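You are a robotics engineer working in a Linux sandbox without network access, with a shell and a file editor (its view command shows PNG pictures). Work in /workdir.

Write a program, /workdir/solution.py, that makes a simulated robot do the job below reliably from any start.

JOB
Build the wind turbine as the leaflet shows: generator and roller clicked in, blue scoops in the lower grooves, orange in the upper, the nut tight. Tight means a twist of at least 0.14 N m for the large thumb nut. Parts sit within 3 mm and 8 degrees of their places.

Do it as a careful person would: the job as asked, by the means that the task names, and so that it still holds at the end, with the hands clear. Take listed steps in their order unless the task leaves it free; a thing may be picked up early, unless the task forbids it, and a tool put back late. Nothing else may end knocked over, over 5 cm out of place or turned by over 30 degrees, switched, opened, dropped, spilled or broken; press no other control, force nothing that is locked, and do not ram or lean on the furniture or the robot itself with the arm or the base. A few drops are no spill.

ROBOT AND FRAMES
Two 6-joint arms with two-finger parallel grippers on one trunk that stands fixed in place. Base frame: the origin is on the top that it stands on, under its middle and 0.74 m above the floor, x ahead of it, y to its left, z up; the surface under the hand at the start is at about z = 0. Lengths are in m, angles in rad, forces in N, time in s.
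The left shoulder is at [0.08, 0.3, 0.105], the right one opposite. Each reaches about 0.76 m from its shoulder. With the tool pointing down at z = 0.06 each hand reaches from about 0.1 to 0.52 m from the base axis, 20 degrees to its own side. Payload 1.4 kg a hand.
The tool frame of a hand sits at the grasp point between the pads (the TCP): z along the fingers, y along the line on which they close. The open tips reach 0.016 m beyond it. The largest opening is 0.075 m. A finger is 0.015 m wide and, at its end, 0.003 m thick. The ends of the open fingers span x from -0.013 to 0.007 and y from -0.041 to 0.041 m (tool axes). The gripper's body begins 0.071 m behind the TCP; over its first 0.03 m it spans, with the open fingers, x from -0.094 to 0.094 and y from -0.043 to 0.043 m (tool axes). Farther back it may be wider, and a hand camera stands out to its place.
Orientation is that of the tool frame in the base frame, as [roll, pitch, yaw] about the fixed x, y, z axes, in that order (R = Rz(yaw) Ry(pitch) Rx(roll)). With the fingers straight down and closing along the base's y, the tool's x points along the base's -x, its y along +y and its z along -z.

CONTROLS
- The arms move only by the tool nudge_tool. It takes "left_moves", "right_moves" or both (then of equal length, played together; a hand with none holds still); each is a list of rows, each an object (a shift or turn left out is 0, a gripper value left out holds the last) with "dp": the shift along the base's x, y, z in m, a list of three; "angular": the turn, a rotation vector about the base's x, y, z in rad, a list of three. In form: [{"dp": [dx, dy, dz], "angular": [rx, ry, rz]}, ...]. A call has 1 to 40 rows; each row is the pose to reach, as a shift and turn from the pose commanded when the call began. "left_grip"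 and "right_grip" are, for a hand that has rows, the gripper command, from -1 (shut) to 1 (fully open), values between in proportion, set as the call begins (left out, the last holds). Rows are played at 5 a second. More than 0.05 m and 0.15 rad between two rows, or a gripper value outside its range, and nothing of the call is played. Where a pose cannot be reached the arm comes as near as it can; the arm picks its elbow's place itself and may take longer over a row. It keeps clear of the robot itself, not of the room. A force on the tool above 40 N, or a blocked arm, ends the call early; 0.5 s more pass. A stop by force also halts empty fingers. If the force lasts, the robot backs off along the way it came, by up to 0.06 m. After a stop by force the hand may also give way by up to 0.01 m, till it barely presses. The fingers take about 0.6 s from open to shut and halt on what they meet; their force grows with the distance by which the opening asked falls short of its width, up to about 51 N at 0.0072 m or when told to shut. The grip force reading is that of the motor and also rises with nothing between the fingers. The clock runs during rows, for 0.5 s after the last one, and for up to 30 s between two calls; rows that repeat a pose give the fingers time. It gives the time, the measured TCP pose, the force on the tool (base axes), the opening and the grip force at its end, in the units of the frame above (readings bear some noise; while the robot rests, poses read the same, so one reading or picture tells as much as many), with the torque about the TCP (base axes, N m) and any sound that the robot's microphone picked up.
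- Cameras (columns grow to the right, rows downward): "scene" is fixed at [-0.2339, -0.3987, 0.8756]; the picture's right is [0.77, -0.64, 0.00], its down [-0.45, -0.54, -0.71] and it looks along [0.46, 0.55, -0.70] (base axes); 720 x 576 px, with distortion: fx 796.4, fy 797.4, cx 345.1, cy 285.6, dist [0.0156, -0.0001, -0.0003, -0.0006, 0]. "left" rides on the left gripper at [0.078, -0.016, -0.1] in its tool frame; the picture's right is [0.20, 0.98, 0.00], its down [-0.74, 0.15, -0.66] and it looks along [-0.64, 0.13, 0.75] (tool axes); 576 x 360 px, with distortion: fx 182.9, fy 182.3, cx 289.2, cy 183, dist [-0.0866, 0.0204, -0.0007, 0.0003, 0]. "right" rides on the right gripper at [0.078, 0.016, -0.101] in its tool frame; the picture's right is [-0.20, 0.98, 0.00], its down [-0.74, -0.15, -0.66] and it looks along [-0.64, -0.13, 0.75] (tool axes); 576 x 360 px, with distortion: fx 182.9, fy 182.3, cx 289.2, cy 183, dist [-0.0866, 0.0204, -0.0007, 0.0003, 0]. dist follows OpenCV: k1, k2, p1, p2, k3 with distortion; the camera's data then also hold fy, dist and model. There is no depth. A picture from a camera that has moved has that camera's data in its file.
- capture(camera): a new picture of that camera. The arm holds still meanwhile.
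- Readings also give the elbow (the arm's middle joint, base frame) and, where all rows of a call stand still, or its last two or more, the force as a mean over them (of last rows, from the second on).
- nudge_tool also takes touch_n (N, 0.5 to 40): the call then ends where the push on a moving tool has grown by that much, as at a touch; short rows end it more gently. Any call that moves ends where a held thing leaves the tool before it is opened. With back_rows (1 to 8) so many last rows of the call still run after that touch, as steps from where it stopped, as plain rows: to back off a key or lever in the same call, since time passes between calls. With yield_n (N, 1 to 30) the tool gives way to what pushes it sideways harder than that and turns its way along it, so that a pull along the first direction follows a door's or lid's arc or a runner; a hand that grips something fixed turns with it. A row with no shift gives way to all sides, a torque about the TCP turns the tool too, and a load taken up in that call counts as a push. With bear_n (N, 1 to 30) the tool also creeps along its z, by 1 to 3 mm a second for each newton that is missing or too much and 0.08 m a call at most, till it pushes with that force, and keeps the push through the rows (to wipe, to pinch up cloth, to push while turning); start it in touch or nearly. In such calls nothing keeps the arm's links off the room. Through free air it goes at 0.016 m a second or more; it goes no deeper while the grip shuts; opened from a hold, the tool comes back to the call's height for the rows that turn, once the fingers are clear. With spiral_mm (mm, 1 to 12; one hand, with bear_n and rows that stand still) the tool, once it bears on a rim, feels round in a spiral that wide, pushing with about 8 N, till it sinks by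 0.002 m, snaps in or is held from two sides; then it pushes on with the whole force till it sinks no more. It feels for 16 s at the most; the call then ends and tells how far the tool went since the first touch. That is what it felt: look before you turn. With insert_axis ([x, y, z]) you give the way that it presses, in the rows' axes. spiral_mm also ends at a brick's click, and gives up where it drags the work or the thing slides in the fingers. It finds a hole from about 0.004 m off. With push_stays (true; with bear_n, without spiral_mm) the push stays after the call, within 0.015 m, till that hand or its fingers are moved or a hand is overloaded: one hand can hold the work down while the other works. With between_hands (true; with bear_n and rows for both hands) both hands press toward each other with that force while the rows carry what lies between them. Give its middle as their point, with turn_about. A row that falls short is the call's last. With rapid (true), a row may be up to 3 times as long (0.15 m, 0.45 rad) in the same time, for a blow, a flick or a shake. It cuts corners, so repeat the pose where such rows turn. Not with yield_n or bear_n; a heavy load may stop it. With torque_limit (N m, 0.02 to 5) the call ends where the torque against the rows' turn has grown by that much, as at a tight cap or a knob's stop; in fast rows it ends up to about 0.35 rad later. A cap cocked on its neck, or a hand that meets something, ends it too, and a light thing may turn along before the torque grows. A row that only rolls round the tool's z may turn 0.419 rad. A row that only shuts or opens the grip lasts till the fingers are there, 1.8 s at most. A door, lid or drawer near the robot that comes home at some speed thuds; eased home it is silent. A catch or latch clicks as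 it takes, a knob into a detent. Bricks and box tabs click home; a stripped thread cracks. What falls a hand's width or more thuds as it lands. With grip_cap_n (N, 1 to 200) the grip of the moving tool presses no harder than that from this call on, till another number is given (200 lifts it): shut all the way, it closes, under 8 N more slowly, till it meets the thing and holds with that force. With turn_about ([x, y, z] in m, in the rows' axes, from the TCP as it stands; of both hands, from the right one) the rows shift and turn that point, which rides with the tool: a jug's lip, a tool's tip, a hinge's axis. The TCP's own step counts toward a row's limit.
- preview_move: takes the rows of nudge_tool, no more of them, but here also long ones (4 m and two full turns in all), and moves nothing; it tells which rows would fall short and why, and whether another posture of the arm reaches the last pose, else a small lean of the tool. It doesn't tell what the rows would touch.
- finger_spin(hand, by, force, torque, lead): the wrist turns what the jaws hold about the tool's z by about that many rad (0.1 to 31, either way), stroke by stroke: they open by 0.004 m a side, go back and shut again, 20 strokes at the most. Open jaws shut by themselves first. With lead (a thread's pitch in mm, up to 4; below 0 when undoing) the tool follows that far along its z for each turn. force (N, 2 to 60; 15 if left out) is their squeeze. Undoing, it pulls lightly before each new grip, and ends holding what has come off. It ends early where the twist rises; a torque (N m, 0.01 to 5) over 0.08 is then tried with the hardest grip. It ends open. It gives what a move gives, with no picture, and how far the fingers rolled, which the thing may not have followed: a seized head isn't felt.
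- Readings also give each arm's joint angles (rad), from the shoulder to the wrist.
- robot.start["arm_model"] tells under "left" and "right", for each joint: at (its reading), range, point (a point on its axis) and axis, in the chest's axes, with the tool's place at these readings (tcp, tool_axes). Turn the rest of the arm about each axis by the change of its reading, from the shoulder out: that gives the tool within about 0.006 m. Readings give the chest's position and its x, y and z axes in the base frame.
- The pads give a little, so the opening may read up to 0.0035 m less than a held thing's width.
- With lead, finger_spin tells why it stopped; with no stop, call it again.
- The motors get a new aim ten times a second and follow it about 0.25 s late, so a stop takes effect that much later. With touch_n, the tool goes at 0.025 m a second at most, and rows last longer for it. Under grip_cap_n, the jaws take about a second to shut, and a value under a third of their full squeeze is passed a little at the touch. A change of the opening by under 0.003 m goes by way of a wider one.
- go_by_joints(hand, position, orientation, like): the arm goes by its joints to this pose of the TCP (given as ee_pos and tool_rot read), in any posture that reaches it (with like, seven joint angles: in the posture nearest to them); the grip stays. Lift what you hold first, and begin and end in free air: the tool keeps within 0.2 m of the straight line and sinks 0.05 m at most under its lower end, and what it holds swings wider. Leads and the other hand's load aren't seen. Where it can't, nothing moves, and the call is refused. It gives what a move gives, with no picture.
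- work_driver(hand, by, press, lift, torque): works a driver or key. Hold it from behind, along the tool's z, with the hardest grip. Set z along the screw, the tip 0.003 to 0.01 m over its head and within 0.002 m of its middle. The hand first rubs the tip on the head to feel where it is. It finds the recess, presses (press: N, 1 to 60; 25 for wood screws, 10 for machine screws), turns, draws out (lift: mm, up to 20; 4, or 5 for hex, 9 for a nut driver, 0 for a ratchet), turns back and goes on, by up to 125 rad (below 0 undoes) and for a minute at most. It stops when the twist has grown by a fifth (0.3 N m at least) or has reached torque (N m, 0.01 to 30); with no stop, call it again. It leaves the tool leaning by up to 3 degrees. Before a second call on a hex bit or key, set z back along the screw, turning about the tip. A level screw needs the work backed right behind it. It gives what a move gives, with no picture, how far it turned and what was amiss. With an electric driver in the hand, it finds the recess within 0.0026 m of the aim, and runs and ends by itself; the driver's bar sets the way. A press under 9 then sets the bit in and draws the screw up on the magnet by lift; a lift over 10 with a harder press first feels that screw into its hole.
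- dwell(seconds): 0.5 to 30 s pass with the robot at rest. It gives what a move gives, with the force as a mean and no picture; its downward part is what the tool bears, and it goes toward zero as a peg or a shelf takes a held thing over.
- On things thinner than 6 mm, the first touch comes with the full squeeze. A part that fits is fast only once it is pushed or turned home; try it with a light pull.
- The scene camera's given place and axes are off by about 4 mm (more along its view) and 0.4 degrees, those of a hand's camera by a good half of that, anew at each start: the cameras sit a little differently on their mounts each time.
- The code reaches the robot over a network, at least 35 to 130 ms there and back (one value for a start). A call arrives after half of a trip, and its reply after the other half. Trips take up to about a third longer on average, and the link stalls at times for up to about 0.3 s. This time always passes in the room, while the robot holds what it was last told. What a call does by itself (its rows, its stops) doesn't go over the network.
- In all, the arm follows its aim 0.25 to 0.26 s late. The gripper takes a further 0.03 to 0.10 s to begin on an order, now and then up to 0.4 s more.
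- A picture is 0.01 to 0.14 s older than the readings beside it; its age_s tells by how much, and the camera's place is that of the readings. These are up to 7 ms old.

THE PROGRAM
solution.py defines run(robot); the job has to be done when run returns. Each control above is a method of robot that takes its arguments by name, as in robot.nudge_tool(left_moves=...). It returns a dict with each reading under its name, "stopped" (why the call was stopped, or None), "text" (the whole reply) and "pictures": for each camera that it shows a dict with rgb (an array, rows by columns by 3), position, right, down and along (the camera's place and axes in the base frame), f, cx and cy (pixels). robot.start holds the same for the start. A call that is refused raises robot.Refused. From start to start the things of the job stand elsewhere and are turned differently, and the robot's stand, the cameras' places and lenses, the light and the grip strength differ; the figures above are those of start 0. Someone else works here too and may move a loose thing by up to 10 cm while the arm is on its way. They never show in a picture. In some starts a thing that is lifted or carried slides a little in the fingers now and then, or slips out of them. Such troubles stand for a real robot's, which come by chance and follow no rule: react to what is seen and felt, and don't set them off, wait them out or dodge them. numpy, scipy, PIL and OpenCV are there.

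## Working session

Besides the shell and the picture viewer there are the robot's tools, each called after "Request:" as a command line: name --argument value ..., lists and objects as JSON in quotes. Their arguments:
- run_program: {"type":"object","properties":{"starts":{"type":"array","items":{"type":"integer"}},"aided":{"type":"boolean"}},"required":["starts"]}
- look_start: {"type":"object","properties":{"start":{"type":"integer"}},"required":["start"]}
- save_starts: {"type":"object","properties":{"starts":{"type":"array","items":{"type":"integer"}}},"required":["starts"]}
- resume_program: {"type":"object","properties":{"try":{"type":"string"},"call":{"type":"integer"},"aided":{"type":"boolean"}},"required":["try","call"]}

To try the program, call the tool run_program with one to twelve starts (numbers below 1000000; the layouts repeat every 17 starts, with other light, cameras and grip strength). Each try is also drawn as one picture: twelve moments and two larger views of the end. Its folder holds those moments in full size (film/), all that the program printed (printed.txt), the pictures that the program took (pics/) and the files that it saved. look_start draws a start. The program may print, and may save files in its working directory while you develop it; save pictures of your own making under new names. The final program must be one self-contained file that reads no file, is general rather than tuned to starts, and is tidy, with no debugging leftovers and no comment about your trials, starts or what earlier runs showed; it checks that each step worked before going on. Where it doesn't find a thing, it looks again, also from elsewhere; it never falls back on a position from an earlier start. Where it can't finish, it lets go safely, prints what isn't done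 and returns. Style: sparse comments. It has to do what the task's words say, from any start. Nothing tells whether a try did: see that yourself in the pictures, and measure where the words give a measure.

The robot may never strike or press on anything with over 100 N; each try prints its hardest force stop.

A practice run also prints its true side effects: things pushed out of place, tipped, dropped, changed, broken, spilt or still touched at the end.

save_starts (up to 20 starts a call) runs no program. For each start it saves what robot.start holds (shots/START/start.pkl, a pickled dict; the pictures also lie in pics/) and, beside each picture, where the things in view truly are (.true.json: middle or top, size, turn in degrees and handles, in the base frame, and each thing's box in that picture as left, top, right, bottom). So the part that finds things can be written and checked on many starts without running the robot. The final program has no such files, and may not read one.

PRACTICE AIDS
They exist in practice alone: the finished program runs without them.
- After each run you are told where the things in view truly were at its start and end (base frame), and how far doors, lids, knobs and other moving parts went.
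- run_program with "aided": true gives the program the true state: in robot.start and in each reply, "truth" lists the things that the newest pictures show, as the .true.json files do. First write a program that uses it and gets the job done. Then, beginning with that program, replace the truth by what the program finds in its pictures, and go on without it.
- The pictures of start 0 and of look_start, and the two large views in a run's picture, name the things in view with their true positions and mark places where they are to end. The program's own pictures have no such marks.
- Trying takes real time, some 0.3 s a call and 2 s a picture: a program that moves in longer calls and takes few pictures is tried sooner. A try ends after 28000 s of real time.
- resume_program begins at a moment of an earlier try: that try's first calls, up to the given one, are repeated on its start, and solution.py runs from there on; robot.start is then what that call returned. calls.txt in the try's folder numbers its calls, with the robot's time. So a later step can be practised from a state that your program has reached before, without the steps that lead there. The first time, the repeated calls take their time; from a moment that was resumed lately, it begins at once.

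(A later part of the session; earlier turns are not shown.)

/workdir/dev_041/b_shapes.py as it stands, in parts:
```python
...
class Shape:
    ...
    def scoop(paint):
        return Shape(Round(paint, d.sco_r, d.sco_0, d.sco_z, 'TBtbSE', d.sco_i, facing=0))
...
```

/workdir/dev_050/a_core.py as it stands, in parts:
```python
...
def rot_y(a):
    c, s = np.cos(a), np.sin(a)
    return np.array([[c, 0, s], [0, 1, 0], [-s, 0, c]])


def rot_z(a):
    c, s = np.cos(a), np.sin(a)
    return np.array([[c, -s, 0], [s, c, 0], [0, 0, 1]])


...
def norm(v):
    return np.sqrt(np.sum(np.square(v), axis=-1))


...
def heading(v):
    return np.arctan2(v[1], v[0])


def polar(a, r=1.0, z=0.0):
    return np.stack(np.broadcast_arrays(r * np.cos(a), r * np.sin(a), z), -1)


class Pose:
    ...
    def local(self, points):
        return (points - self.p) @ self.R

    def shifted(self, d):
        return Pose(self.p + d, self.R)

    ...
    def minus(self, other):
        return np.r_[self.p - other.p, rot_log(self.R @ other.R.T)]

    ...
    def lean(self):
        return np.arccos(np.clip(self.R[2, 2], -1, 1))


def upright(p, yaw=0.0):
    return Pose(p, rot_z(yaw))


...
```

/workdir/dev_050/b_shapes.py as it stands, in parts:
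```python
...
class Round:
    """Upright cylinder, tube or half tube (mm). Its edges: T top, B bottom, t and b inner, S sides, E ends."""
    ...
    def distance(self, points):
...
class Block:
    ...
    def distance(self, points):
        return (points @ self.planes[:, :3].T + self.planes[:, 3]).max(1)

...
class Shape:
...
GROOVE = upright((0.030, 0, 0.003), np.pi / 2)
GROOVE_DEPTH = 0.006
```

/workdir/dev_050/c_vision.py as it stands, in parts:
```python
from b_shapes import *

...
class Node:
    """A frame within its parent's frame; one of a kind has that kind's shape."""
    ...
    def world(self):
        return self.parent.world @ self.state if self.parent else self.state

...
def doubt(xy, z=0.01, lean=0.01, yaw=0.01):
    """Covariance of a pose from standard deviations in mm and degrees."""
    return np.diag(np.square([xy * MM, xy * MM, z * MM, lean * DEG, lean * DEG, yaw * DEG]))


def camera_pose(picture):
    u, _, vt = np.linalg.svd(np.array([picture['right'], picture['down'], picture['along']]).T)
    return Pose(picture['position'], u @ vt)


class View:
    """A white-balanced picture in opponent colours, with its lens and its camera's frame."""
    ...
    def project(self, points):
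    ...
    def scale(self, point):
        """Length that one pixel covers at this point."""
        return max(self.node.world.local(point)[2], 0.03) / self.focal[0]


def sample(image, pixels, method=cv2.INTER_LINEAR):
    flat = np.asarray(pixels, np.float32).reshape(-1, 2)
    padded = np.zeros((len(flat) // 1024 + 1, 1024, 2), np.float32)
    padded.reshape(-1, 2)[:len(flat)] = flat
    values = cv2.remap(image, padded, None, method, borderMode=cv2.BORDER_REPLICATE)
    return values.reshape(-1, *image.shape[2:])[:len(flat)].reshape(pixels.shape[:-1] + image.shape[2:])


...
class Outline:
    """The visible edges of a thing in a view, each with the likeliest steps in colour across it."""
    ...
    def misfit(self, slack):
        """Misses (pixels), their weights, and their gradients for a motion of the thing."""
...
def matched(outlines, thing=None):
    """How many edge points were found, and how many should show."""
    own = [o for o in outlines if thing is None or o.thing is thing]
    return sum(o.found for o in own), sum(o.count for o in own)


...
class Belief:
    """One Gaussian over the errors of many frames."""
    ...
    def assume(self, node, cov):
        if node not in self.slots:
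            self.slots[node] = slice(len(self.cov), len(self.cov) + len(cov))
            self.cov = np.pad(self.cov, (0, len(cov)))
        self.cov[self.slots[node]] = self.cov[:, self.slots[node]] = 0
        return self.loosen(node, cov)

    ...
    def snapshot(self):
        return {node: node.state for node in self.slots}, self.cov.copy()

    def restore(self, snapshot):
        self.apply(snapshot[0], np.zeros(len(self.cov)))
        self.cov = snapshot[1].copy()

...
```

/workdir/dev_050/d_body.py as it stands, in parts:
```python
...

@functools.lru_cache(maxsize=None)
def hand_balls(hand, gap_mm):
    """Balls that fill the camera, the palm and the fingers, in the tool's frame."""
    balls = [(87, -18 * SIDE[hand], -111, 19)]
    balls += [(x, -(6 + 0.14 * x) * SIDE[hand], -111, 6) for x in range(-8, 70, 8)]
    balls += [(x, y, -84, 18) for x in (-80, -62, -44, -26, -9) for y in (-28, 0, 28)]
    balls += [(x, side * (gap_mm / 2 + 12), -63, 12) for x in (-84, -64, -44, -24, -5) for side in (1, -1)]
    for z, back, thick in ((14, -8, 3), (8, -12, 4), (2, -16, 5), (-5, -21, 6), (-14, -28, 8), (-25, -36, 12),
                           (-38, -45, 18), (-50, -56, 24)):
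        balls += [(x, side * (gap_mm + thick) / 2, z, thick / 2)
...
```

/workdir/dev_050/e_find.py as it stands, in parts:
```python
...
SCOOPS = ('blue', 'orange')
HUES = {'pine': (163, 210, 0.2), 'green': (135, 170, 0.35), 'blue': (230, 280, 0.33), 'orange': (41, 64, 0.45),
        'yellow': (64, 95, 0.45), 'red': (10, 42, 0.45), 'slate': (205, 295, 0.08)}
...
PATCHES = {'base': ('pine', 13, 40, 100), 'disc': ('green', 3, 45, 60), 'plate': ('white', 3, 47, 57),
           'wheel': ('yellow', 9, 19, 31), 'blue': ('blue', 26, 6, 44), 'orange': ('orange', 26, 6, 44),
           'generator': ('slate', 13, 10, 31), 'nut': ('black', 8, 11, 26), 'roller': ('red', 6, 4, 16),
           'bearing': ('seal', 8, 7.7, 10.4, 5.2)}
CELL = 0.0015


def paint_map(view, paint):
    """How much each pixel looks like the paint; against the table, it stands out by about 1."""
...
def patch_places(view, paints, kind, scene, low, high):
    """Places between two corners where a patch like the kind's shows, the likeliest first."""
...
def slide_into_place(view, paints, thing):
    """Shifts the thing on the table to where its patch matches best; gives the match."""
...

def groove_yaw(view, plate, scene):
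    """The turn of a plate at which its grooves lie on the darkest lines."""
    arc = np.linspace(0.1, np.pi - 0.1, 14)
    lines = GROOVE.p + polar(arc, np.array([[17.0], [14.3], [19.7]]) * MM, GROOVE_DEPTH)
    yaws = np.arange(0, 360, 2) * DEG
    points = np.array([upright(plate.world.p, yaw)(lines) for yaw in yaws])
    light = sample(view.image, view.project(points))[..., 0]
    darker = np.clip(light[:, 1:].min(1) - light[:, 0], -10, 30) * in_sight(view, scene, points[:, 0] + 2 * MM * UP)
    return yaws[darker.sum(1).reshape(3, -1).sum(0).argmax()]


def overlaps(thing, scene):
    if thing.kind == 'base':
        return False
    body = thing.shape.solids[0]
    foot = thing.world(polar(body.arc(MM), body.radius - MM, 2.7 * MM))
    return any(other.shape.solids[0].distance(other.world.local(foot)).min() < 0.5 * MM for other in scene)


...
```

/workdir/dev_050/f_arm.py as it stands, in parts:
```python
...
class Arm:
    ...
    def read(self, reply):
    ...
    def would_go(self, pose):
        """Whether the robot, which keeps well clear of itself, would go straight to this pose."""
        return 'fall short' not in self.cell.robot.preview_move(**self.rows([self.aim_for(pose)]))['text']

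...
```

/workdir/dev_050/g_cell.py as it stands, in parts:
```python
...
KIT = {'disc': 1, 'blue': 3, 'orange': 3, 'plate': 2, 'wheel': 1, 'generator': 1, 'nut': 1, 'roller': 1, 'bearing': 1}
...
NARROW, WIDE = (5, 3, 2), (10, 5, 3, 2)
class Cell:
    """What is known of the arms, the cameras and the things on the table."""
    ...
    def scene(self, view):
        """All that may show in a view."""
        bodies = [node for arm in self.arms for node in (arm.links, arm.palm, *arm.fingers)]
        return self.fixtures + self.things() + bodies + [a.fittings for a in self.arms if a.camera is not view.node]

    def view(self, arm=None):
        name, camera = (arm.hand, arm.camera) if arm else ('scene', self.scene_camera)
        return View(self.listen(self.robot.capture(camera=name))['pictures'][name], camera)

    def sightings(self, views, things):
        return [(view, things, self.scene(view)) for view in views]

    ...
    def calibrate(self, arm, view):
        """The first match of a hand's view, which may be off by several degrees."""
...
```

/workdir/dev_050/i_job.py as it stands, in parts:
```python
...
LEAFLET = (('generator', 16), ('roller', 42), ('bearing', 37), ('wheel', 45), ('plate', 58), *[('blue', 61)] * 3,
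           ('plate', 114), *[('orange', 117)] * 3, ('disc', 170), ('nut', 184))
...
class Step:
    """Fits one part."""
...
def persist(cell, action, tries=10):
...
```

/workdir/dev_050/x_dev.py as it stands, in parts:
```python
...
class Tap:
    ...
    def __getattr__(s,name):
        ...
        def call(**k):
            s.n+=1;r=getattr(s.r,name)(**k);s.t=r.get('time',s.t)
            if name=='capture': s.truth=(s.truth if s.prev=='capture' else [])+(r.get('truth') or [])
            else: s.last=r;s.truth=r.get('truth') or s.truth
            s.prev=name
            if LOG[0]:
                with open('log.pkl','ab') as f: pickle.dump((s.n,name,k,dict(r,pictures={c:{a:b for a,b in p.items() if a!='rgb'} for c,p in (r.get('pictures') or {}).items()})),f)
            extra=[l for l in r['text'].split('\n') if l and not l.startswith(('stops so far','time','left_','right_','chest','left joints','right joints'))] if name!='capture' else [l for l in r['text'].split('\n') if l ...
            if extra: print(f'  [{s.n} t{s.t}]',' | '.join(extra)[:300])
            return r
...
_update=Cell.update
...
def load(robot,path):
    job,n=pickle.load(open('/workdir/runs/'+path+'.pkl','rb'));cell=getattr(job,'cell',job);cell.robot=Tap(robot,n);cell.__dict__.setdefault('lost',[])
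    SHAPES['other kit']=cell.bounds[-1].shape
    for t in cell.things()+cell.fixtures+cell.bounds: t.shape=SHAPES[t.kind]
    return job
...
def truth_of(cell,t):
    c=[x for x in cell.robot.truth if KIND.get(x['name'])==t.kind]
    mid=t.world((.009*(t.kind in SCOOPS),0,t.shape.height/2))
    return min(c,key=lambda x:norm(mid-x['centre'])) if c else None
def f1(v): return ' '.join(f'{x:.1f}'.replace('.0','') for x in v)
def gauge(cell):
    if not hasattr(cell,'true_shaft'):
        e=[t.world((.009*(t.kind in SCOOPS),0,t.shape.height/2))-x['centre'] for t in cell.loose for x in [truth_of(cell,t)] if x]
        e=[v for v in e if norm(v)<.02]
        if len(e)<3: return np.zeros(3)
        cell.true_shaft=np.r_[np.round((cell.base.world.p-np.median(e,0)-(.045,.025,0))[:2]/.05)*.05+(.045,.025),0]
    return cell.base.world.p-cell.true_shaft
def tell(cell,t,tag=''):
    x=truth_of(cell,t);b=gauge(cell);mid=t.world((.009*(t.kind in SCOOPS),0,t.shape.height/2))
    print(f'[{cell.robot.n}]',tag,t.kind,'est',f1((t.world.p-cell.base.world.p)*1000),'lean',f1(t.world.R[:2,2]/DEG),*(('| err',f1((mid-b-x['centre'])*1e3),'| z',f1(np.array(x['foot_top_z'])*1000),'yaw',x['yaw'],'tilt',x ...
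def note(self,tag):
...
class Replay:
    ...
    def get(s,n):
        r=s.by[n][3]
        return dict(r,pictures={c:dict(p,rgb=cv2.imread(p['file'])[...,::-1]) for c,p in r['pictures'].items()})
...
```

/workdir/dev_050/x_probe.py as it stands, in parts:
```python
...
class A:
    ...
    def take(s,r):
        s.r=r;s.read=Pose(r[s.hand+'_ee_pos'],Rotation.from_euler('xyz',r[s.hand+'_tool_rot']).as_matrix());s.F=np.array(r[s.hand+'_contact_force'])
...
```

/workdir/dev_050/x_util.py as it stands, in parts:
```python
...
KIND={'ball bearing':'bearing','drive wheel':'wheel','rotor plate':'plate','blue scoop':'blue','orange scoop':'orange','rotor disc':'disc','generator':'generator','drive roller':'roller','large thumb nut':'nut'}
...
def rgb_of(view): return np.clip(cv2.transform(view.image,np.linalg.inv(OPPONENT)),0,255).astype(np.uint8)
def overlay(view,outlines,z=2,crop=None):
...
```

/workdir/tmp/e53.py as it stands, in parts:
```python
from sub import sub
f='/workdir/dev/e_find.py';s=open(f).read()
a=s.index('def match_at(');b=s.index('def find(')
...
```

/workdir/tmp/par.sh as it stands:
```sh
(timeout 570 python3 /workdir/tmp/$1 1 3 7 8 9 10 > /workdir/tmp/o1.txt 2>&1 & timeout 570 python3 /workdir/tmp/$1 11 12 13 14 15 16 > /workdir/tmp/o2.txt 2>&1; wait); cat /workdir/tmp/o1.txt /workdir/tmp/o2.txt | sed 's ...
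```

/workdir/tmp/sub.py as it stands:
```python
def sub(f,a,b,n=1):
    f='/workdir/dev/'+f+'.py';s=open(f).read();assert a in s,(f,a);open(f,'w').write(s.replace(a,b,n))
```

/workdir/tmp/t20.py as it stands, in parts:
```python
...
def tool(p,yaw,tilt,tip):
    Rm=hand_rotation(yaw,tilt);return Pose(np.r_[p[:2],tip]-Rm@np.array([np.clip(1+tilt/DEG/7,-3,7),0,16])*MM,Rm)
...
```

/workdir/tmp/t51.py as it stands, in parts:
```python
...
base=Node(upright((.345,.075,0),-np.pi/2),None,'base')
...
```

```bash
cd /workdir && cat > tmp/t63.py <<'E'
import sys,os;sys.path.insert(0,'/workdir/dev');os.chdir('/workdir/tmp/f')
from x_dev import *
import x_dev,io
run,k,N=sys.argv[1],int(sys.argv[2]),int(sys.argv[3])
out=sys.stdout
def update(self,views,reaches=(5,3,2)):
    if self.robot.n==N:
        things,before=self.things(),self.belief.snapshot();ims=[]
        for R in (None,reaches,WIDE):
            if R: o=self.belief.fit(self.sightings(views,things),R)
            else:
                o=[Outline(views[0],t,self.scene(views[0]),5) for t in things];o=[x for x in o if x.count];[x.misfit(1) for x in o]
            print(R,[(x.thing.kind,x.found,x.count,round(float(np.median(x.contrast[:,0])),2)) for x in o],file=out)
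            ims.append(overlay(views[0],o,4)[::-1,::-1][520:1280,780:1540]);self.belief.restore(before)
        cv2.imwrite('/workdir/tmp/'+sys.argv[4]+'.png',cv2.resize(np.hstack(ims)[...,::-1],None,fx=.6,fy=.6,interpolation=cv2.INTER_AREA));raise EOFError
    return x_dev._update(self,views,reaches)
Cell.update=update
n=pickle.load(open(f'/workdir/runs/{run}/state_s{k}.pkl','rb'))[1]
with contextlib.redirect_stdout(io.StringIO()):
    cell=load(Replay(run,n),f'{run}/state_s{k}')
    try: persist(cell,Step(cell,*LEAFLET[k]).run)
    except (EOFError,Setback) as e: print(e,file=out)
E
python3 tmp/t63.py 050_start157 1 65 a & python3 tmp/t63.py 050_start157 5 306 b; wait; python3 -c "
import cv2,numpy as np
cv2.imwrite('tmp/a.png',np.vstack([cv2.imread('tmp/a.png'),cv2.imread('tmp/b.png')]))"
```

```text
None [('base', 34, 48, 0.14), ('orange', 28, 35, 0.12), ('orange', 17, 38, 0.07), ('plate', 21, 29, 0.25), ('roller', 10, 40, 0.0), ('bearing', 2, 2, 0.33), ('nut', 11, 22, 0.27)]
(5, 3, 2) [('base', 32, 48, 0.14), ('orange', 30, 36, 0.12), ('orange', 17, 37, 0.0), ('plate', 21, 30, 0.24), ('roller', 12, 40, 0.0), ('bearing', 3, 3, 0.36), ('nut', 21, 22, 0.27)]
(10, 5, 3, 2) [('base', 32, 48, 0.14), ('orange', 30, 36, 0.12), ('orange', 17, 37, 0.0), ('plate', 21, 30, 0.24), ('roller', 10, 40, 0.0), ('bearing', 3, 3, 0.37), ('nut', 20, 22, 0.27)]

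None [('base', 135, 159, 0.1), ('plate', 82, 145, 0.37), ('orange', 53, 77, 0.16), ('orange', 48, 50, 0.12), ('orange', 49, 52, 0.14), ('plate', 131, 153, 0.39), ('blue', 52, 117, 0.07), ('blue', 26, 62, 0.09)]
(5, 3, 2) [('base', 136, 159, 0.1), ('plate', 103, 144, 0.22), ('orange', 72, 78, 0.16), ('orange', 41, 47, 0.12), ('orange', 49, 52, 0.14), ('plate', 134, 152, 0.4), ('blue', 52, 117, 0.07), ('blue', 27, 58, 0.07)]
(10, 5, 3, 2) [('base', 136, 159, 0.1), ('plate', 104, 144, 0.22), ('orange', 73, 80, 0.16), ('orange', 41, 47, 0.12), ('orange', 49, 52, 0.14), ('plate', 134, 152, 0.4), ('blue', 52, 117, 0.07), ('blue', 28, 57, 0.07)]
```

View /workdir/tmp/a.png

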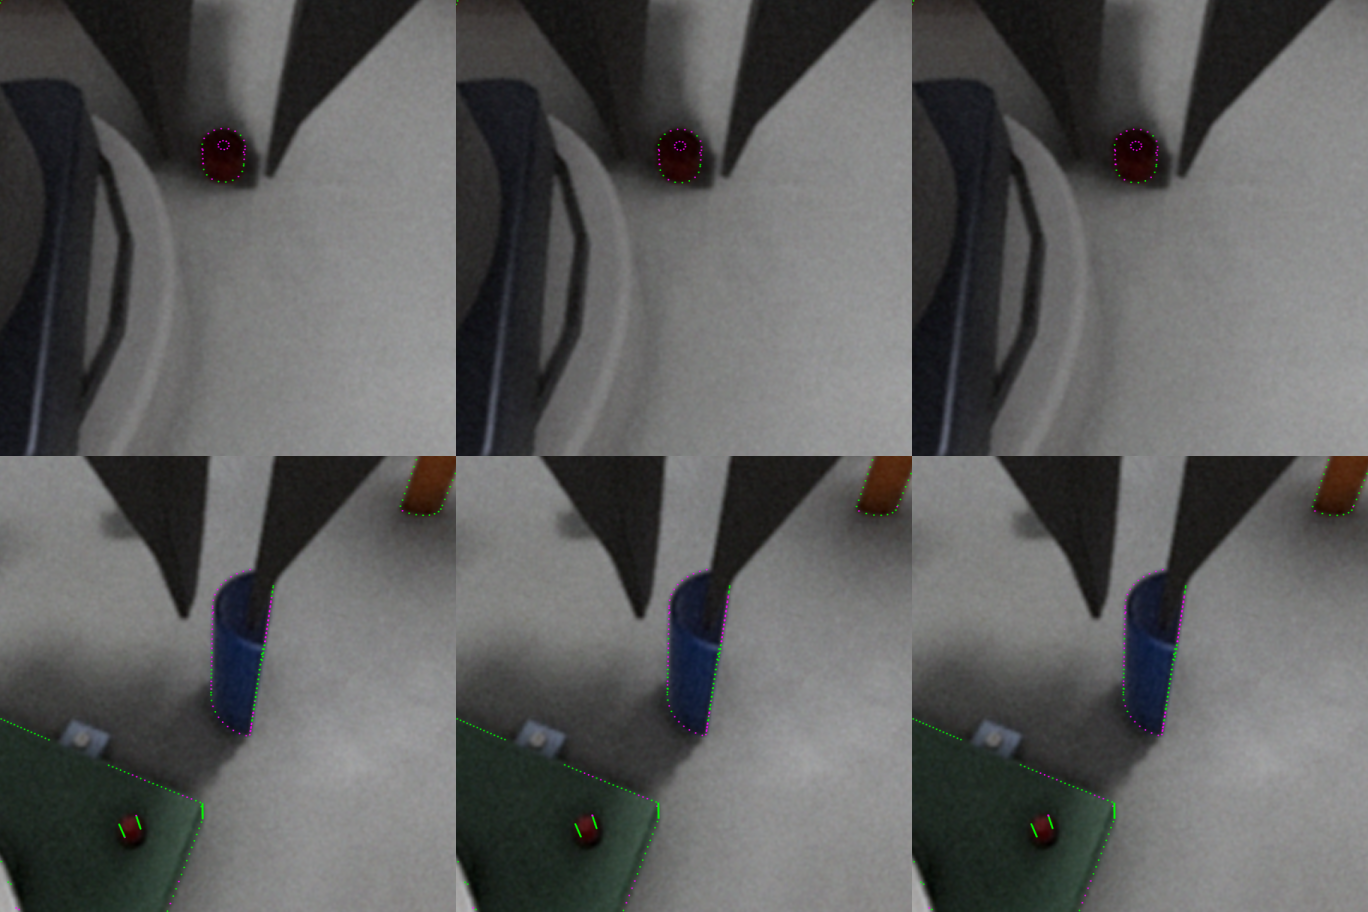

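```bash
cd /workdir && PYTHONPATH=tmp python3 - <<'E'
from sub import sub
sub('c_vision',"""        profile = np.einsum('nkc,nc->nk', strip.mean(0), probe)
""","""        strip = strip.mean(0)
        dimmed_by = SHADES[paints[:, good], 0].min(0) / np.maximum(strip[..., 0].min(1), 1) * coloured[good]
        profile = np.einsum('nkc,nc,n->nk', strip, probe, np.clip(dimmed_by, 1, GAIN[0]))
""")
sub('c_vision',"EDGE_NOISE = 0.5\n","EDGE_NOISE = 0.5\nGAIN = [1]\n")
E
cat > tmp/t64.py <<'E'
import sys,os;sys.path.insert(0,'/workdir/dev');os.chdir('/workdir/tmp/f')
from x_dev import *
import x_dev,io
out=sys.stdout;S=collections.defaultdict(list)
def update(self,views,reaches=(5,3,2)):
    things,before=self.things(),self.belief.snapshot()
    for g in (1,2.2):
        GAIN[0]=g
        o=self.belief.fit(self.sightings(views,things),reaches)
        for t in things:
            f,c=matched(o,t)
            x=truth_of(self,t)
            if c>=10 and x:
                e=t.world((.009*(t.kind in SCOOPS),0,t.shape.height/2))-gauge(self)-x['centre']
                if norm(e)<.01: S[g,'true',t.kind].append(f/c);S[g,'err',t.kind].append(norm(e[:2])*1e3)
        for t in self.loose[::2]:
            st=t.state;t.state=st.shifted((.03,.03,0))
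            f,c=matched(Belief().assume(t,doubt(3,yaw=15)).fit(self.sightings(views,[t]),(5,2)));t.state=st
            if c>=10: S[g,'ghost',t.kind].append(f/c)
        self.belief.restore(before)
    GAIN[0]=1
    return x_dev._update(self,views,reaches)
Cell.update=update
for run in sys.argv[2:]:
  S.clear()
  for k in map(int,sys.argv[1].split(',')):
    n=pickle.load(open(f'/workdir/runs/{run}/state_s{k}.pkl','rb'))[1]
    with contextlib.redirect_stdout(io.StringIO()):
        cell=load(Replay(run,n),f'{run}/state_s{k}')
        try: persist(cell,Step(cell,*LEAFLET[k]).run)
        except (EOFError,Setback) as e: print(e,file=out)
  print(run)
  for kind in ('roller','blue','orange','generator','wheel','disc'):
    print(' ',kind,*[f"| g{g} share {np.mean(S[g,'true',kind]):.2f} odd {np.sum(np.array(S[g,'true',kind])<.45)}/{len(S[g,'true',kind])} err {np.mean(S[g,'err',kind]):.2f} ghost {np.mean(S[g,'ghost',kind] or 0):.2f} ok {np.sum(np.array(S[g,'ghost',kind])>=.45)}/{len(S[g,'ghost',kind])}" for g in (1,2.2)],flush=True)
E
(timeout 570 python3 tmp/t64.py 0,1,5 050_start157 050_start150 > tmp/o1.txt 2>&1 & timeout 570 python3 tmp/t64.py 0,1,5 050_start154 050_start152 > tmp/o2.txt 2>&1; wait); cat tmp/o1.txt tmp/o2.txt
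```

```text
050_start157
  roller | g1 share 0.78 odd 3/21 err 1.82 ghost 0.01 ok 0/12 | g2.2 share 0.90 odd 1/21 err 1.83 ghost 0.01 ok 0/12
  blue | g1 share 0.77 odd 4/83 err 1.66 ghost 0.00 ok 0/42 | g2.2 share 0.84 odd 0/83 err 1.69 ghost 0.01 ok 0/42
  orange | g1 share 0.89 odd 0/79 err 2.03 ghost 0.03 ok 0/37 | g2.2 share 0.93 odd 0/79 err 2.03 ghost 0.05 ok 0/38
  generator | g1 share 0.79 odd 0/19 err 0.62 ghost 0.13 ok 0/2 | g2.2 share 0.84 odd 0/19 err 0.62 ghost 0.33 ok 1/2
  wheel | g1 share 0.96 odd 0/16 err 0.67 ghost 0.01 ok 0/2 | g2.2 share 0.97 odd 0/16 err 0.67 ghost 0.01 ok 0/2
  disc | g1 share 0.93 odd 1/20 err 1.21 ghost 0.05 ok 0/15 | g2.2 share 0.94 odd 1/20 err 1.22 ghost 0.05 ok 0/15
050_start150
  roller | g1 share 0.81 odd 2/11 err 0.48 ghost 0.00 ok 0/4 | g2.2 share 0.90 odd 0/11 err 0.49 ghost 0.00 ok 0/4
  blue | g1 share 0.93 odd 0/48 err 0.56 ghost 0.03 ok 0/27 | g2.2 share 0.98 odd 0/48 err 0.56 ghost 0.04 ok 0/27
  orange | g1 share 0.88 odd 0/49 err 0.74 ghost 0.12 ok 0/21 | g2.2 share 0.95 odd 0/49 err 0.75 ghost 0.13 ok 0/21
  generator | g1 share 0.72 odd 1/17 err 0.53 ghost 0.00 ok 0/0 | g2.2 share 0.76 odd 0/17 err 0.53 ghost 0.00 ok 0/0
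  wheel | g1 share 0.98 odd 0/10 err 0.45 ghost 0.04 ok 0/10 | g2.2 share 0.98 odd 0/10 err 0.45 ghost 0.03 ok 0/10
  disc | g1 share 0.96 odd 0/13 err 0.57 ghost 0.05 ok 0/6 | g2.2 share 0.98 odd 0/13 err 0.60 ghost 0.08 ok 0/6
050_start154
  roller | g1 share 0.74 odd 3/9 err 0.59 ghost 0.00 ok 0/4 | g2.2 share 0.81 odd 0/9 err 0.64 ghost 0.00 ok 0/4
  blue | g1 share 0.91 odd 0/38 err 0.73 ghost 0.11 ok 0/11 | g2.2 share 0.92 odd 0/38 err 0.75 ghost 0.12 ok 0/11
  orange | g1 share 0.93 odd 0/37 err 0.50 ghost 0.04 ok 0/17 | g2.2 share 0.94 odd 0/37 err 0.50 ghost 0.05 ok 0/17
  generator | g1 share 0.72 odd 0/13 err 0.35 ghost 0.00 ok 0/0 | g2.2 share 0.84 odd 0/13 err 0.36 ghost 0.00 ok 0/0
  wheel | g1 share 0.92 odd 0/9 err 0.91 ghost 0.02 ok 0/7 | g2.2 share 0.92 odd 0/9 err 0.92 ghost 0.02 ok 0/7
  disc | g1 share 0.93 odd 0/9 err 0.54 ghost 0.07 ok 0/9 | g2.2 share 0.99 odd 0/9 err 0.54 ghost 0.07 ok 0/9
050_start152
  roller | g1 share 0.66 odd 4/15 err 0.93 ghost 0.00 ok 0/4 | g2.2 share 0.80 odd 0/15 err 0.92 ghost 0.00 ok 0/4
  blue | g1 share 0.92 odd 0/48 err 0.63 ghost 0.14 ok 2/27 | g2.2 share 0.96 odd 0/48 err 0.64 ghost 0.20 ok 3/27
  orange | g1 share 0.94 odd 0/40 err 0.69 ghost 0.11 ok 0/19 | g2.2 share 0.96 odd 0/40 err 0.71 ghost 0.13 ok 0/19
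  generator | g1 share 0.69 odd 2/16 err 0.45 ghost 0.00 ok 0/0 | g2.2 share 0.79 odd 0/16 err 0.45 ghost 0.00 ok 0/0
  wheel | g1 share 0.97 odd 0/4 err 0.67 ghost 0.06 ok 0/3 | g2.2 share 0.96 odd 0/4 err 0.67 ghost 0.06 ok 0/3
  disc | g1 share 0.95 odd 0/12 err 1.60 ghost 0.06 ok 0/5 | g2.2 share 0.96 odd 0/12 err 1.62 ghost 0.08 ok 0/5
```

```bash
cd /workdir && PYTHONPATH=tmp python3 - <<'E'
from sub import sub
sub('c_vision',"np.clip(dimmed_by, 1, GAIN[0])","np.clip(dimmed_by, 1, 2.2)")
sub('c_vision',"GAIN = [1]\n","")
E
cat > tmp/t65.py <<'E'
import sys,os;sys.path.insert(0,'/workdir/dev');os.chdir('/workdir/tmp/f')
from x_dev import *
ims=[]
for run,n0,name in (('050_start147',35,'generator'),('044_start132',36,'generator')):
    R=Replay(run);c=[]
    for n,nm,k,r in R.log:
        if n0<=n<n0+130 and nm=='capture' and k['camera']!='scene':
            t=[x for x in r.get('truth') or [] if x['name']==name]
            if t:
                p=r['pictures'][k['camera']];c.append((norm(np.array(p['position'])-t[0]['centre']),n,k['camera'],t[0]))
    c.sort(key=lambda x:x[0]);last=0;m=0
    for d,n,cam,t in c:
        if d-last<.003: continue
        last=d
        p=R.get(n)['pictures'][cam];v=View(p,Node(camera_pose(p)));u=v.project(np.array(t['centre']));s=.035/v.scale(np.array(t['centre']))
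        g=np.stack(np.meshgrid(np.linspace(s,-s,300),np.linspace(s,-s,300)),-1)+u
        im=np.ascontiguousarray(sample(rgb_of(v),g,cv2.INTER_CUBIC));cv2.putText(im,f'{n} {t["tilt"]}',(3,14),0,.5,(255,255,0));ims.append(im);m+=1
        if m==4: break
cv2.imwrite('/workdir/tmp/a.png',np.vstack([np.hstack(ims[:4]),np.hstack(ims[4:8])])[...,::-1])
E
python3 tmp/t65.py
```

```text
(no output)
```

View /workdir/tmp/a.png

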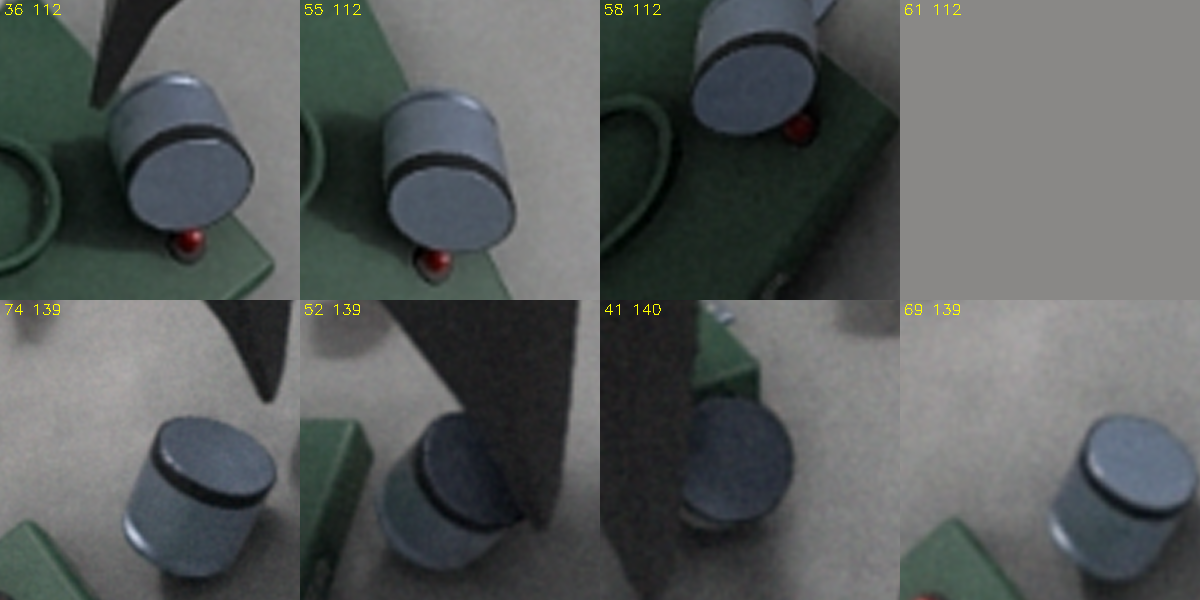

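```bash
cd /workdir && PYTHONPATH=tmp python3 - <<'E'
from sub import sub
skin='''@functools.lru_cache(maxsize=None)
def skin(kind):
    """Points on a part's sides and bottom."""
    body = SHAPES[kind].solids[0]
    rings = [(solid, solid.radius, z) for solid in SHAPES[kind].solids[:2]
             for z in np.linspace(solid.z0, solid.z1, int((solid.z1 - solid.z0) / 0.01) + 2)]
    rings += [(body, radius, body.z0) for radius in np.arange(0.02, body.radius - 5 * MM, 0.01)]
    return np.vstack([polar(solid.arc(0.01), radius, z) for solid, radius, z in rings])
'''
sub('f_arm','\n\n'+skin,'')
sub('b_shapes','GROOVE_DEPTH = 0.006\n','GROOVE_DEPTH = 0.006\n\n\n'+skin+'''

def resting(kind, spot, lean, yaw):
    """The pose of a part that rests with its middle over a spot, its top leaning toward yaw."""
    R = rot_z(yaw) @ rot_y(lean)
    return Pose(spot - R @ SHAPES[kind].middle * (1, 1, 0) - (skin(kind) @ R[2]).min() * UP, R)
''')
sub('e_find',"CELL = 0.0015\n","""# Leans at which a part may come to rest after a fall (degrees).
FALLS = {'generator': (0, 90, 115, 140), 'roller': (0, 90), 'bearing': (0,), 'wheel': (0, 20), 'plate': (0, 15),
         'blue': (0, 90, -90), 'orange': (0, 90, -90), 'disc': (0, 15), 'nut': (0, 90, 180)}
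CELL = 0.0015
""")
sub('e_find',"""def groove_yaw(view, plate, scene):
    \"\"\"The turn of a plate at which its grooves lie on the darkest lines.\"\"\"
    arc = np.linspace(0.1, np.pi - 0.1, 14)
    lines = GROOVE.p + polar(arc, np.array([[17.0], [14.3], [19.7]]) * MM, GROOVE_DEPTH)
    yaws = np.arange(0, 360, 2) * DEG
    points = np.array([upright(plate.world.p, yaw)(lines) for yaw in yaws])
""","""def groove_pose(view, plate, scene):
    \"\"\"The plate's pose, turned so that its grooves lie on the darkest lines.\"\"\"
    arc = np.linspace(0.1, np.pi - 0.1, 14)
    lines = GROOVE.p + polar(arc, np.array([[17.0], [14.3], [19.7]]) * MM, GROOVE_DEPTH)
    poses = [plate.world @ upright((0, 0, 0), yaw) for yaw in np.arange(0, 360, 2) * DEG]
    points = np.array([pose(lines) for pose in poses])
""")
sub('e_find',"    return yaws[darker.sum(1)","    return poses[darker.sum(1)")
s=open('/workdir/dev/e_find.py').read()
s=s[:s.index('def overlaps')]+'''def has_fallen(part):
    return part.world.p[2] > 2 * MM or part.world.lean > 2 * DEG


def leeway(part, shift, turn):
    """Covariance of a loose part's pose; only one that has fallen may also lie higher or lean."""
    return doubt(shift, shift / 2, turn, turn) if has_fallen(part) else doubt(shift, yaw=turn)


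def overlaps(thing, scene):
    if thing.kind == 'base':
        return False
    body = thing.shape.solids[0]
    foot = thing.world(polar(body.arc(MM), body.radius - MM, 2.7 * MM)) + 3 * MM * UP * has_fallen(thing)
    return foot[:, 2].min() < 0 or any(other.shape.solids[0].distance(other.world.local(foot)).min() < 0.5 * MM
                                       for other in scene)


def settle(view, paints, thing, scene):
    """Fits the thing's outline to the view; gives the score of that match, from 0 to 1."""
    sighting = [(view, [thing], scene + [thing])]
    reach = np.clip(min(thing.shape.radius / 4, 5 * MM) / view.scale(thing.world.p), 2, 9)
    Belief().assume(thing, leeway(thing, 6, 15)).fit(sighting, (reach,))
    if thing.kind == 'plate':
        thing.state = groove_pose(view, thing, scene + [thing])
    found, count = matched(Belief().assume(thing, leeway(thing, 6, 15)).fit(sighting, (3, 2)))
    judge = seal_likeness if thing.kind == 'bearing' else likeness
    score = judge(view, paints, thing, scene) * found / max(count, 10)
    return 0 if overlaps(thing, scene) else score - 0.1 * has_fallen(thing)


def standing_poses(kind, place):
    if kind in SCOOPS:
        return [upright(place - polar(yaw, 0.008), yaw) for yaw in np.arange(0, 360, 20) * DEG]
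    return [upright(place, -np.pi / 2)]


def fallen_poses(kind, place, eye, base):
    """How a fallen part may lie, on the table or on the base, if it shows at this place."""
    top = base.shape.solids[0]
    over = place + (eye - place) * top.corners[:, 2].max() / eye[2]
    spots = [place] + [over] * bool(top.distance(base.world.local(over[None]))[0] < 0.01)
    return [resting(kind, spot, lean * DEG, yaw * DEG) for spot in spots for lean in FALLS[kind]
            for yaw in range(0, 360 if lean % 180 or kind in SCOOPS else 1, 60 if 0 < lean < 45 else 24)]


def best_match(view, paints, kind, poses, scene):
    """The best match (score, thing) for a thing of this kind near one of these poses."""
    tries = [Node(pose, None, kind) for pose in poses]
    if PATCHES[kind][0] in HUES:
        tries = sorted(tries, key=lambda thing: -slide_into_place(view, paints, thing))[:max(3, len(tries) // 6)]
    return max(((settle(view, paints, thing, scene), thing) for thing in tries), key=lambda match: match[0])


def misread(view, scoop, scene):
    """Whether a scoop of the scene matches the view clearly better when it stands and faces another way."""
    paints, scene = paint_map(view, scoop.kind), [thing for thing in scene if thing is not scoop]
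    own = settle(view, paints, Node(scoop.world, None, scoop.kind), scene)
    poses = standing_poses(scoop.kind, scoop.world((0.008, 0, 0.026)) * (1, 1, 0))
    score, other = best_match(view, paints, scoop.kind, poses, scene)
    return score > max(own + 0.2, 0.75) and norm(other.world.minus(scoop.world)[3:]) > 25 * DEG


def find(view, kind, scene, low, high, base=None):
    """The best match (score, thing) between two corners, for a thing that stands or, given the base, has fallen."""
    paints, best, eye = paint_map(view, PATCHES[kind][0]), (0.0, None), view.node.world.p
    places = patch_places(view, paints, kind, [thing for thing in scene if thing is not base], low, high)
    for place in itertools.islice(places, 3 if base else 8):
        poses = fallen_poses(kind, place, eye, base) if base else standing_poses(kind, place)
        best = max(best, best_match(view, paints, kind, poses, scene), key=lambda match: match[0])
        if best[0] > 0.85:
            break
    return best
'''
open('/workdir/dev/e_find.py','w').write(s)
E
cat tmp/t51.py
```

```text
import sys;sys.path.insert(0,'/workdir/dev')
from x_dev import *
import glob
run='042_start107'
base=Node(upright((.345,.075,0),-np.pi/2),None,'base')
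bounds=[Node(Pose(),base,k) for k in('wall','other kit')]
ims=[]
for f in sorted(glob.glob(f'runs/{run}/pics/8[0-8]*.png')):
    p=json.load(open(f[:-3]+'json'));p['rgb']=cv2.imread(f)[...,::-1]
    v=View(p,Node(camera_pose(p)));px=v.project(np.array([.369,-.268,.008]))
    if not v.inside(px,5): continue
    s,t=find(v,'nut',[base],(.30,-.34),(.44,-.2))
    print(f[-13:-4],round(s,2),t and (t.world.p[:2]*1e3).round(),end=' | ')
    if 'scene' not in f or len(ims)%4==0:
        im=cv2.getRectSubPix(np.ascontiguousarray(p['rgb']),(60,60),tuple(map(float,px)));im=cv2.resize(im,None,fx=3,fy=3,interpolation=cv2.INTER_CUBIC);cv2.putText(im,f[-13:-4]+f' {s:.2f}',(2,12),0,.4,(255,0,0));ims.append(im)
ims+= [ims[0]*0]*(-len(ims)%7)
cv2.imwrite('tmp/a.png',np.vstack([np.hstack(ims[i:i+7]) for i in range(0,len(ims),7)])[...,::-1])
```

```bash
cd /workdir && cat > tmp/t66.py <<'E'
"""run state n0 n1 kinds out: the search for fallen parts on a run's pictures"""
import sys,os;sys.path.insert(0,'/workdir/dev');os.chdir('/workdir/tmp/f')
from x_dev import *
import x_dev
run,state,n0,n1,kinds=sys.argv[1],sys.argv[2],int(sys.argv[3]),int(sys.argv[4]),sys.argv[5].split(',')
R=Replay(run);cell=load(R,f'{run}/state_{state}');ims=[];T={}
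for a in cell.arms: a.held=None
for n,nm,k,r in R.log:
    if n0<=n<=n1:
        for x in r.get('truth') or []:
            if KIND.get(x['name']) in kinds and (x['tilt']>3 or .004<x['foot_top_z'][0]<.03): T[KIND[x['name']],tuple(np.round(x['centre'],2))]=x
print({k:(v['tilt'],v['centre']) for k,v in T.items()})
g=gauge(cell)
for n,nm,k,r in R.log:
    if n>n1: break
    if nm not in('capture','preview_move') and n>n0-9: cell.take(r)
    if nm=='capture' and n>=n0:
        arm=next((a for a in cell.arms if a.hand==k['camera']),None)
        v=View(R.get(n)['pictures'][k['camera']],arm.camera if arm else cell.scene_camera)
        if arm and not arm.calibrated: cell.calibrate(arm,v)
        if arm and not arm.calibrated: continue
        o,odd=x_dev._update(cell,[v],WIDE if arm else NARROW)
        cell.loose=[t for t in cell.loose if not(t.kind in kinds and (t in odd or KIT[t.kind]==1))]
        for kind in kinds:
            x,y,_=cell.base.world.p;low,high=(-0.03,y-.46),(x+.36,y+.48)
            if arm: low,high=np.maximum(low,arm.tool.world.p[:2]-.3),np.minimum(high,arm.tool.world.p[:2]+.3)
            s0,t0=find(v,kind,cell.scene(v),low,high);tt=time.time();s,t=find(v,kind,cell.scene(v),low,high,cell.base)
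            if not t: print(n,k['camera'][0],kind,'none');continue
            mid=t.world((.009*(kind in SCOOPS),0,t.shape.height/2))-g
            x=min((x for (kk,_),x in T.items() if kk==kind),key=lambda x:norm(mid-x['centre']))
            print(n,k['camera'][0],kind,f'up {s0:.2f} fallen {s:.2f} lean {t.world.lean/DEG:.0f}/{x["tilt"]} az {heading(t.world.R[:,2])/DEG:.0f} x.z {t.world.R[2,0]:.1f} err',f1((mid-x['centre'])*1e3),f'{v.scale(mid)*1e3:.1f}mm {time.time()-tt:.1f}s',flush=True)
            if s>.3 and len(ims)<16:
                u=v.project(t.world(t.shape.middle));h=1.5*t.shape.size/v.scale(mid);z=max(int(110/h),1)
                im=cv2.resize(overlay(v,[Outline(v,t,cell.scene(v)+[t],2)],z,(*(u-h),*(u+h))),(170,170));cv2.putText(im,f'{n} {s:.2f}',(3,14),0,.5,(255,255,0));ims.append(im)
ims+=[np.zeros((170,170,3),np.uint8)]*(-len(ims)%8)
cv2.imwrite(f'/workdir/tmp/{sys.argv[6]}.png',np.vstack([np.hstack(ims[i:i+8]) for i in range(0,len(ims),8)])[...,::-1])
E
PYTHONPATH=tmp python3 - <<'E'
from sub import sub
sub('b_shapes',"""Shape(Round('slate', 13.6, 2, 23.1, 'TBS'), Round('black', 13.5, 0, 2),
                       Round('brass', 3.4, 23.1, 24.5, 'TB'), Round('steel', 1.2, 24.5, 35)),""","""Shape(Round('slate', 13.6, 0.5, 23.1, 'TBS'), Round('black', 13.75, 0.9, 3.9, 'TB'),
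                       Round('brass', 3.4, 23.1, 24.5, 'TB'), Round('steel', 1.2, 24.5, 35)),""")
E
(python3 tmp/t66.py 050_start147 s0 36 75 generator a > tmp/o1.txt 2>&1 & python3 tmp/t66.py 044_start132 s0 37 75 generator b > tmp/o2.txt 2>&1; wait); cat tmp/o1.txt tmp/o2.txt | sed 's/np.float64//g';  python3 -c "
import cv2,numpy as np
cv2.imwrite('tmp/a.png',np.vstack([cv2.imread('tmp/a.png'),cv2.imread('tmp/b.png')]))"
```

```text
{('generator', ((0.33), (0.1), (0.03))): (112, [0.331, 0.097, 0.031])}
36 l generator up 0.00 fallen 0.75 lean 110/112 az -30 x.z -0.9 err 0.6 -1.2 -2.3 1.0mm 1.6s
37 s generator up 0.00 fallen 0.31 lean 75/112 az -64 x.z -1.0 err -1.4 0.9 1.2 1.5mm 1.4s
39 s generator up 0.00 fallen 0.30 lean 108/112 az -32 x.z -0.9 err -0.1 -0.8 1.2 1.5mm 1.4s
40 l generator up 0.00 fallen 0.81 lean 108/112 az -29 x.z -1.0 err 2 -1.5 -2 1.6mm 1.7s
42 s generator up 0.00 fallen 0.35 lean 77/112 az -66 x.z -1.0 err -1.5 0.9 1.3 1.5mm 1.7s
43 l generator up 0.00 fallen 0.83 lean 109/112 az -28 x.z -0.9 err 2.5 -0.6 -2 1.6mm 1.5s
45 s generator up 0.00 fallen 0.29 lean 75/112 az -67 x.z -1.0 err -1.3 1.1 0.9 1.5mm 2.3s
46 l generator none
48 s generator up 0.00 fallen 0.36 lean 74/112 az -66 x.z -1.0 err -2 0.7 1.8 1.5mm 1.3s
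49 l generator up 0.00 fallen 0.69 lean 109/112 az -29 x.z -0.9 err 2.8 -0.6 -1.7 1.0mm 1.6s
51 s generator up 0.00 fallen 0.39 lean 75/112 az -70 x.z -1.0 err -1.5 1.1 1.1 1.5mm 1.9s
52 l generator none
54 s generator up 0.00 fallen 0.27 lean 72/112 az -67 x.z -1.0 err -2.4 0.6 2.3 1.5mm 1.3s
55 l generator up 0.02 fallen 0.76 lean 111/112 az -29 x.z -0.9 err 0.7 -0.1 -1.4 1.0mm 1.5s
57 s generator none
58 l generator up 0.01 fallen 0.64 lean 109/112 az -32 x.z -0.9 err 0.6 0.3 0.4 1.0mm 1.3s
60 s generator up 0.00 fallen 0.32 lean 76/112 az -68 x.z -1.0 err -1.8 1 1.5 1.5mm 1.4s
61 l generator none
63 s generator up 0.00 fallen 0.29 lean 72/112 az -65 x.z -1.0 err -2.5 0.3 2.3 1.5mm 1.4s
64 l generator none
66 s generator up 0.00 fallen 0.30 lean 110/112 az -31 x.z -0.9 err -0.2 0.1 0.7 1.5mm 1.3s
67 l generator none
69 s generator up 0.00 fallen 0.33 lean 76/112 az -67 x.z -1.0 err -1.6 1.3 1 1.5mm 1.5s
70 l generator up 0.00 fallen 0.78 lean 109/112 az -30 x.z -0.9 err 2.9 -2.5 -5.6 1.4mm 1.6s
72 s generator up 0.01 fallen 0.37 lean 74/112 az -65 x.z -1.0 err -1.8 0.6 1.5 1.5mm 1.7s
73 l generator up 0.01 fallen 0.79 lean 110/112 az -30 x.z -0.9 err 1.7 -0.4 -2.1 1.4mm 1.7s
75 s generator up 0.01 fallen 0.31 lean 79/112 az -69 x.z -1.0 err -1.3 1.3 0.4 1.5mm 1.4s
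{('generator', ((0.27), (0.12), (0.01))): (139, [0.269, 0.117, 0.014])}
37 s generator up 0.25 fallen 0.83 lean 139/139 az -8 x.z -0.6 err -1.4 3.2 -2.2 1.5mm 1.0s
41 l generator up 0.33 fallen 0.86 lean 139/139 az -32 x.z -0.7 err -4.2 -1.4 1.2 0.9mm 0.4s
47 l generator up 0.26 fallen 0.70 lean 137/139 az -6 x.z -0.7 err -2.8 3.3 3.2 1.1mm 1.1s
48 s generator up 0.56 fallen 0.83 lean 142/139 az -11 x.z -0.6 err -0 5.6 -6 1.5mm 0.9s
52 l generator up 0.23 fallen 0.72 lean 139/139 az 1 x.z -0.6 err -0.1 1.1 1 0.8mm 0.9s
58 l generator up 0.51 fallen 0.82 lean 143/139 az 6 x.z -0.6 err -3.2 1 3.4 1.2mm 1.0s
59 s generator up 0.19 fallen 0.85 lean 138/139 az -4 x.z -0.7 err 2.1 2.9 -5.4 1.5mm 0.9s
63 l generator up 0.33 fallen 0.80 lean 140/139 az 25 x.z -0.6 err -3.4 3.8 1.5 0.9mm 0.8s
69 l generator up 0.34 fallen 0.68 lean 136/139 az 0 x.z -0.7 err 0.4 1.7 4 1.0mm 1.1s
70 s generator up 0.19 fallen 0.83 lean 139/139 az -4 x.z -0.6 err 2.1 3.3 -6.2 1.5mm 0.9s
74 l generator up 0.25 fallen 0.72 lean 139/139 az -1 x.z -0.6 err -0.1 0.8 1.2 0.7mm 0.9s
```

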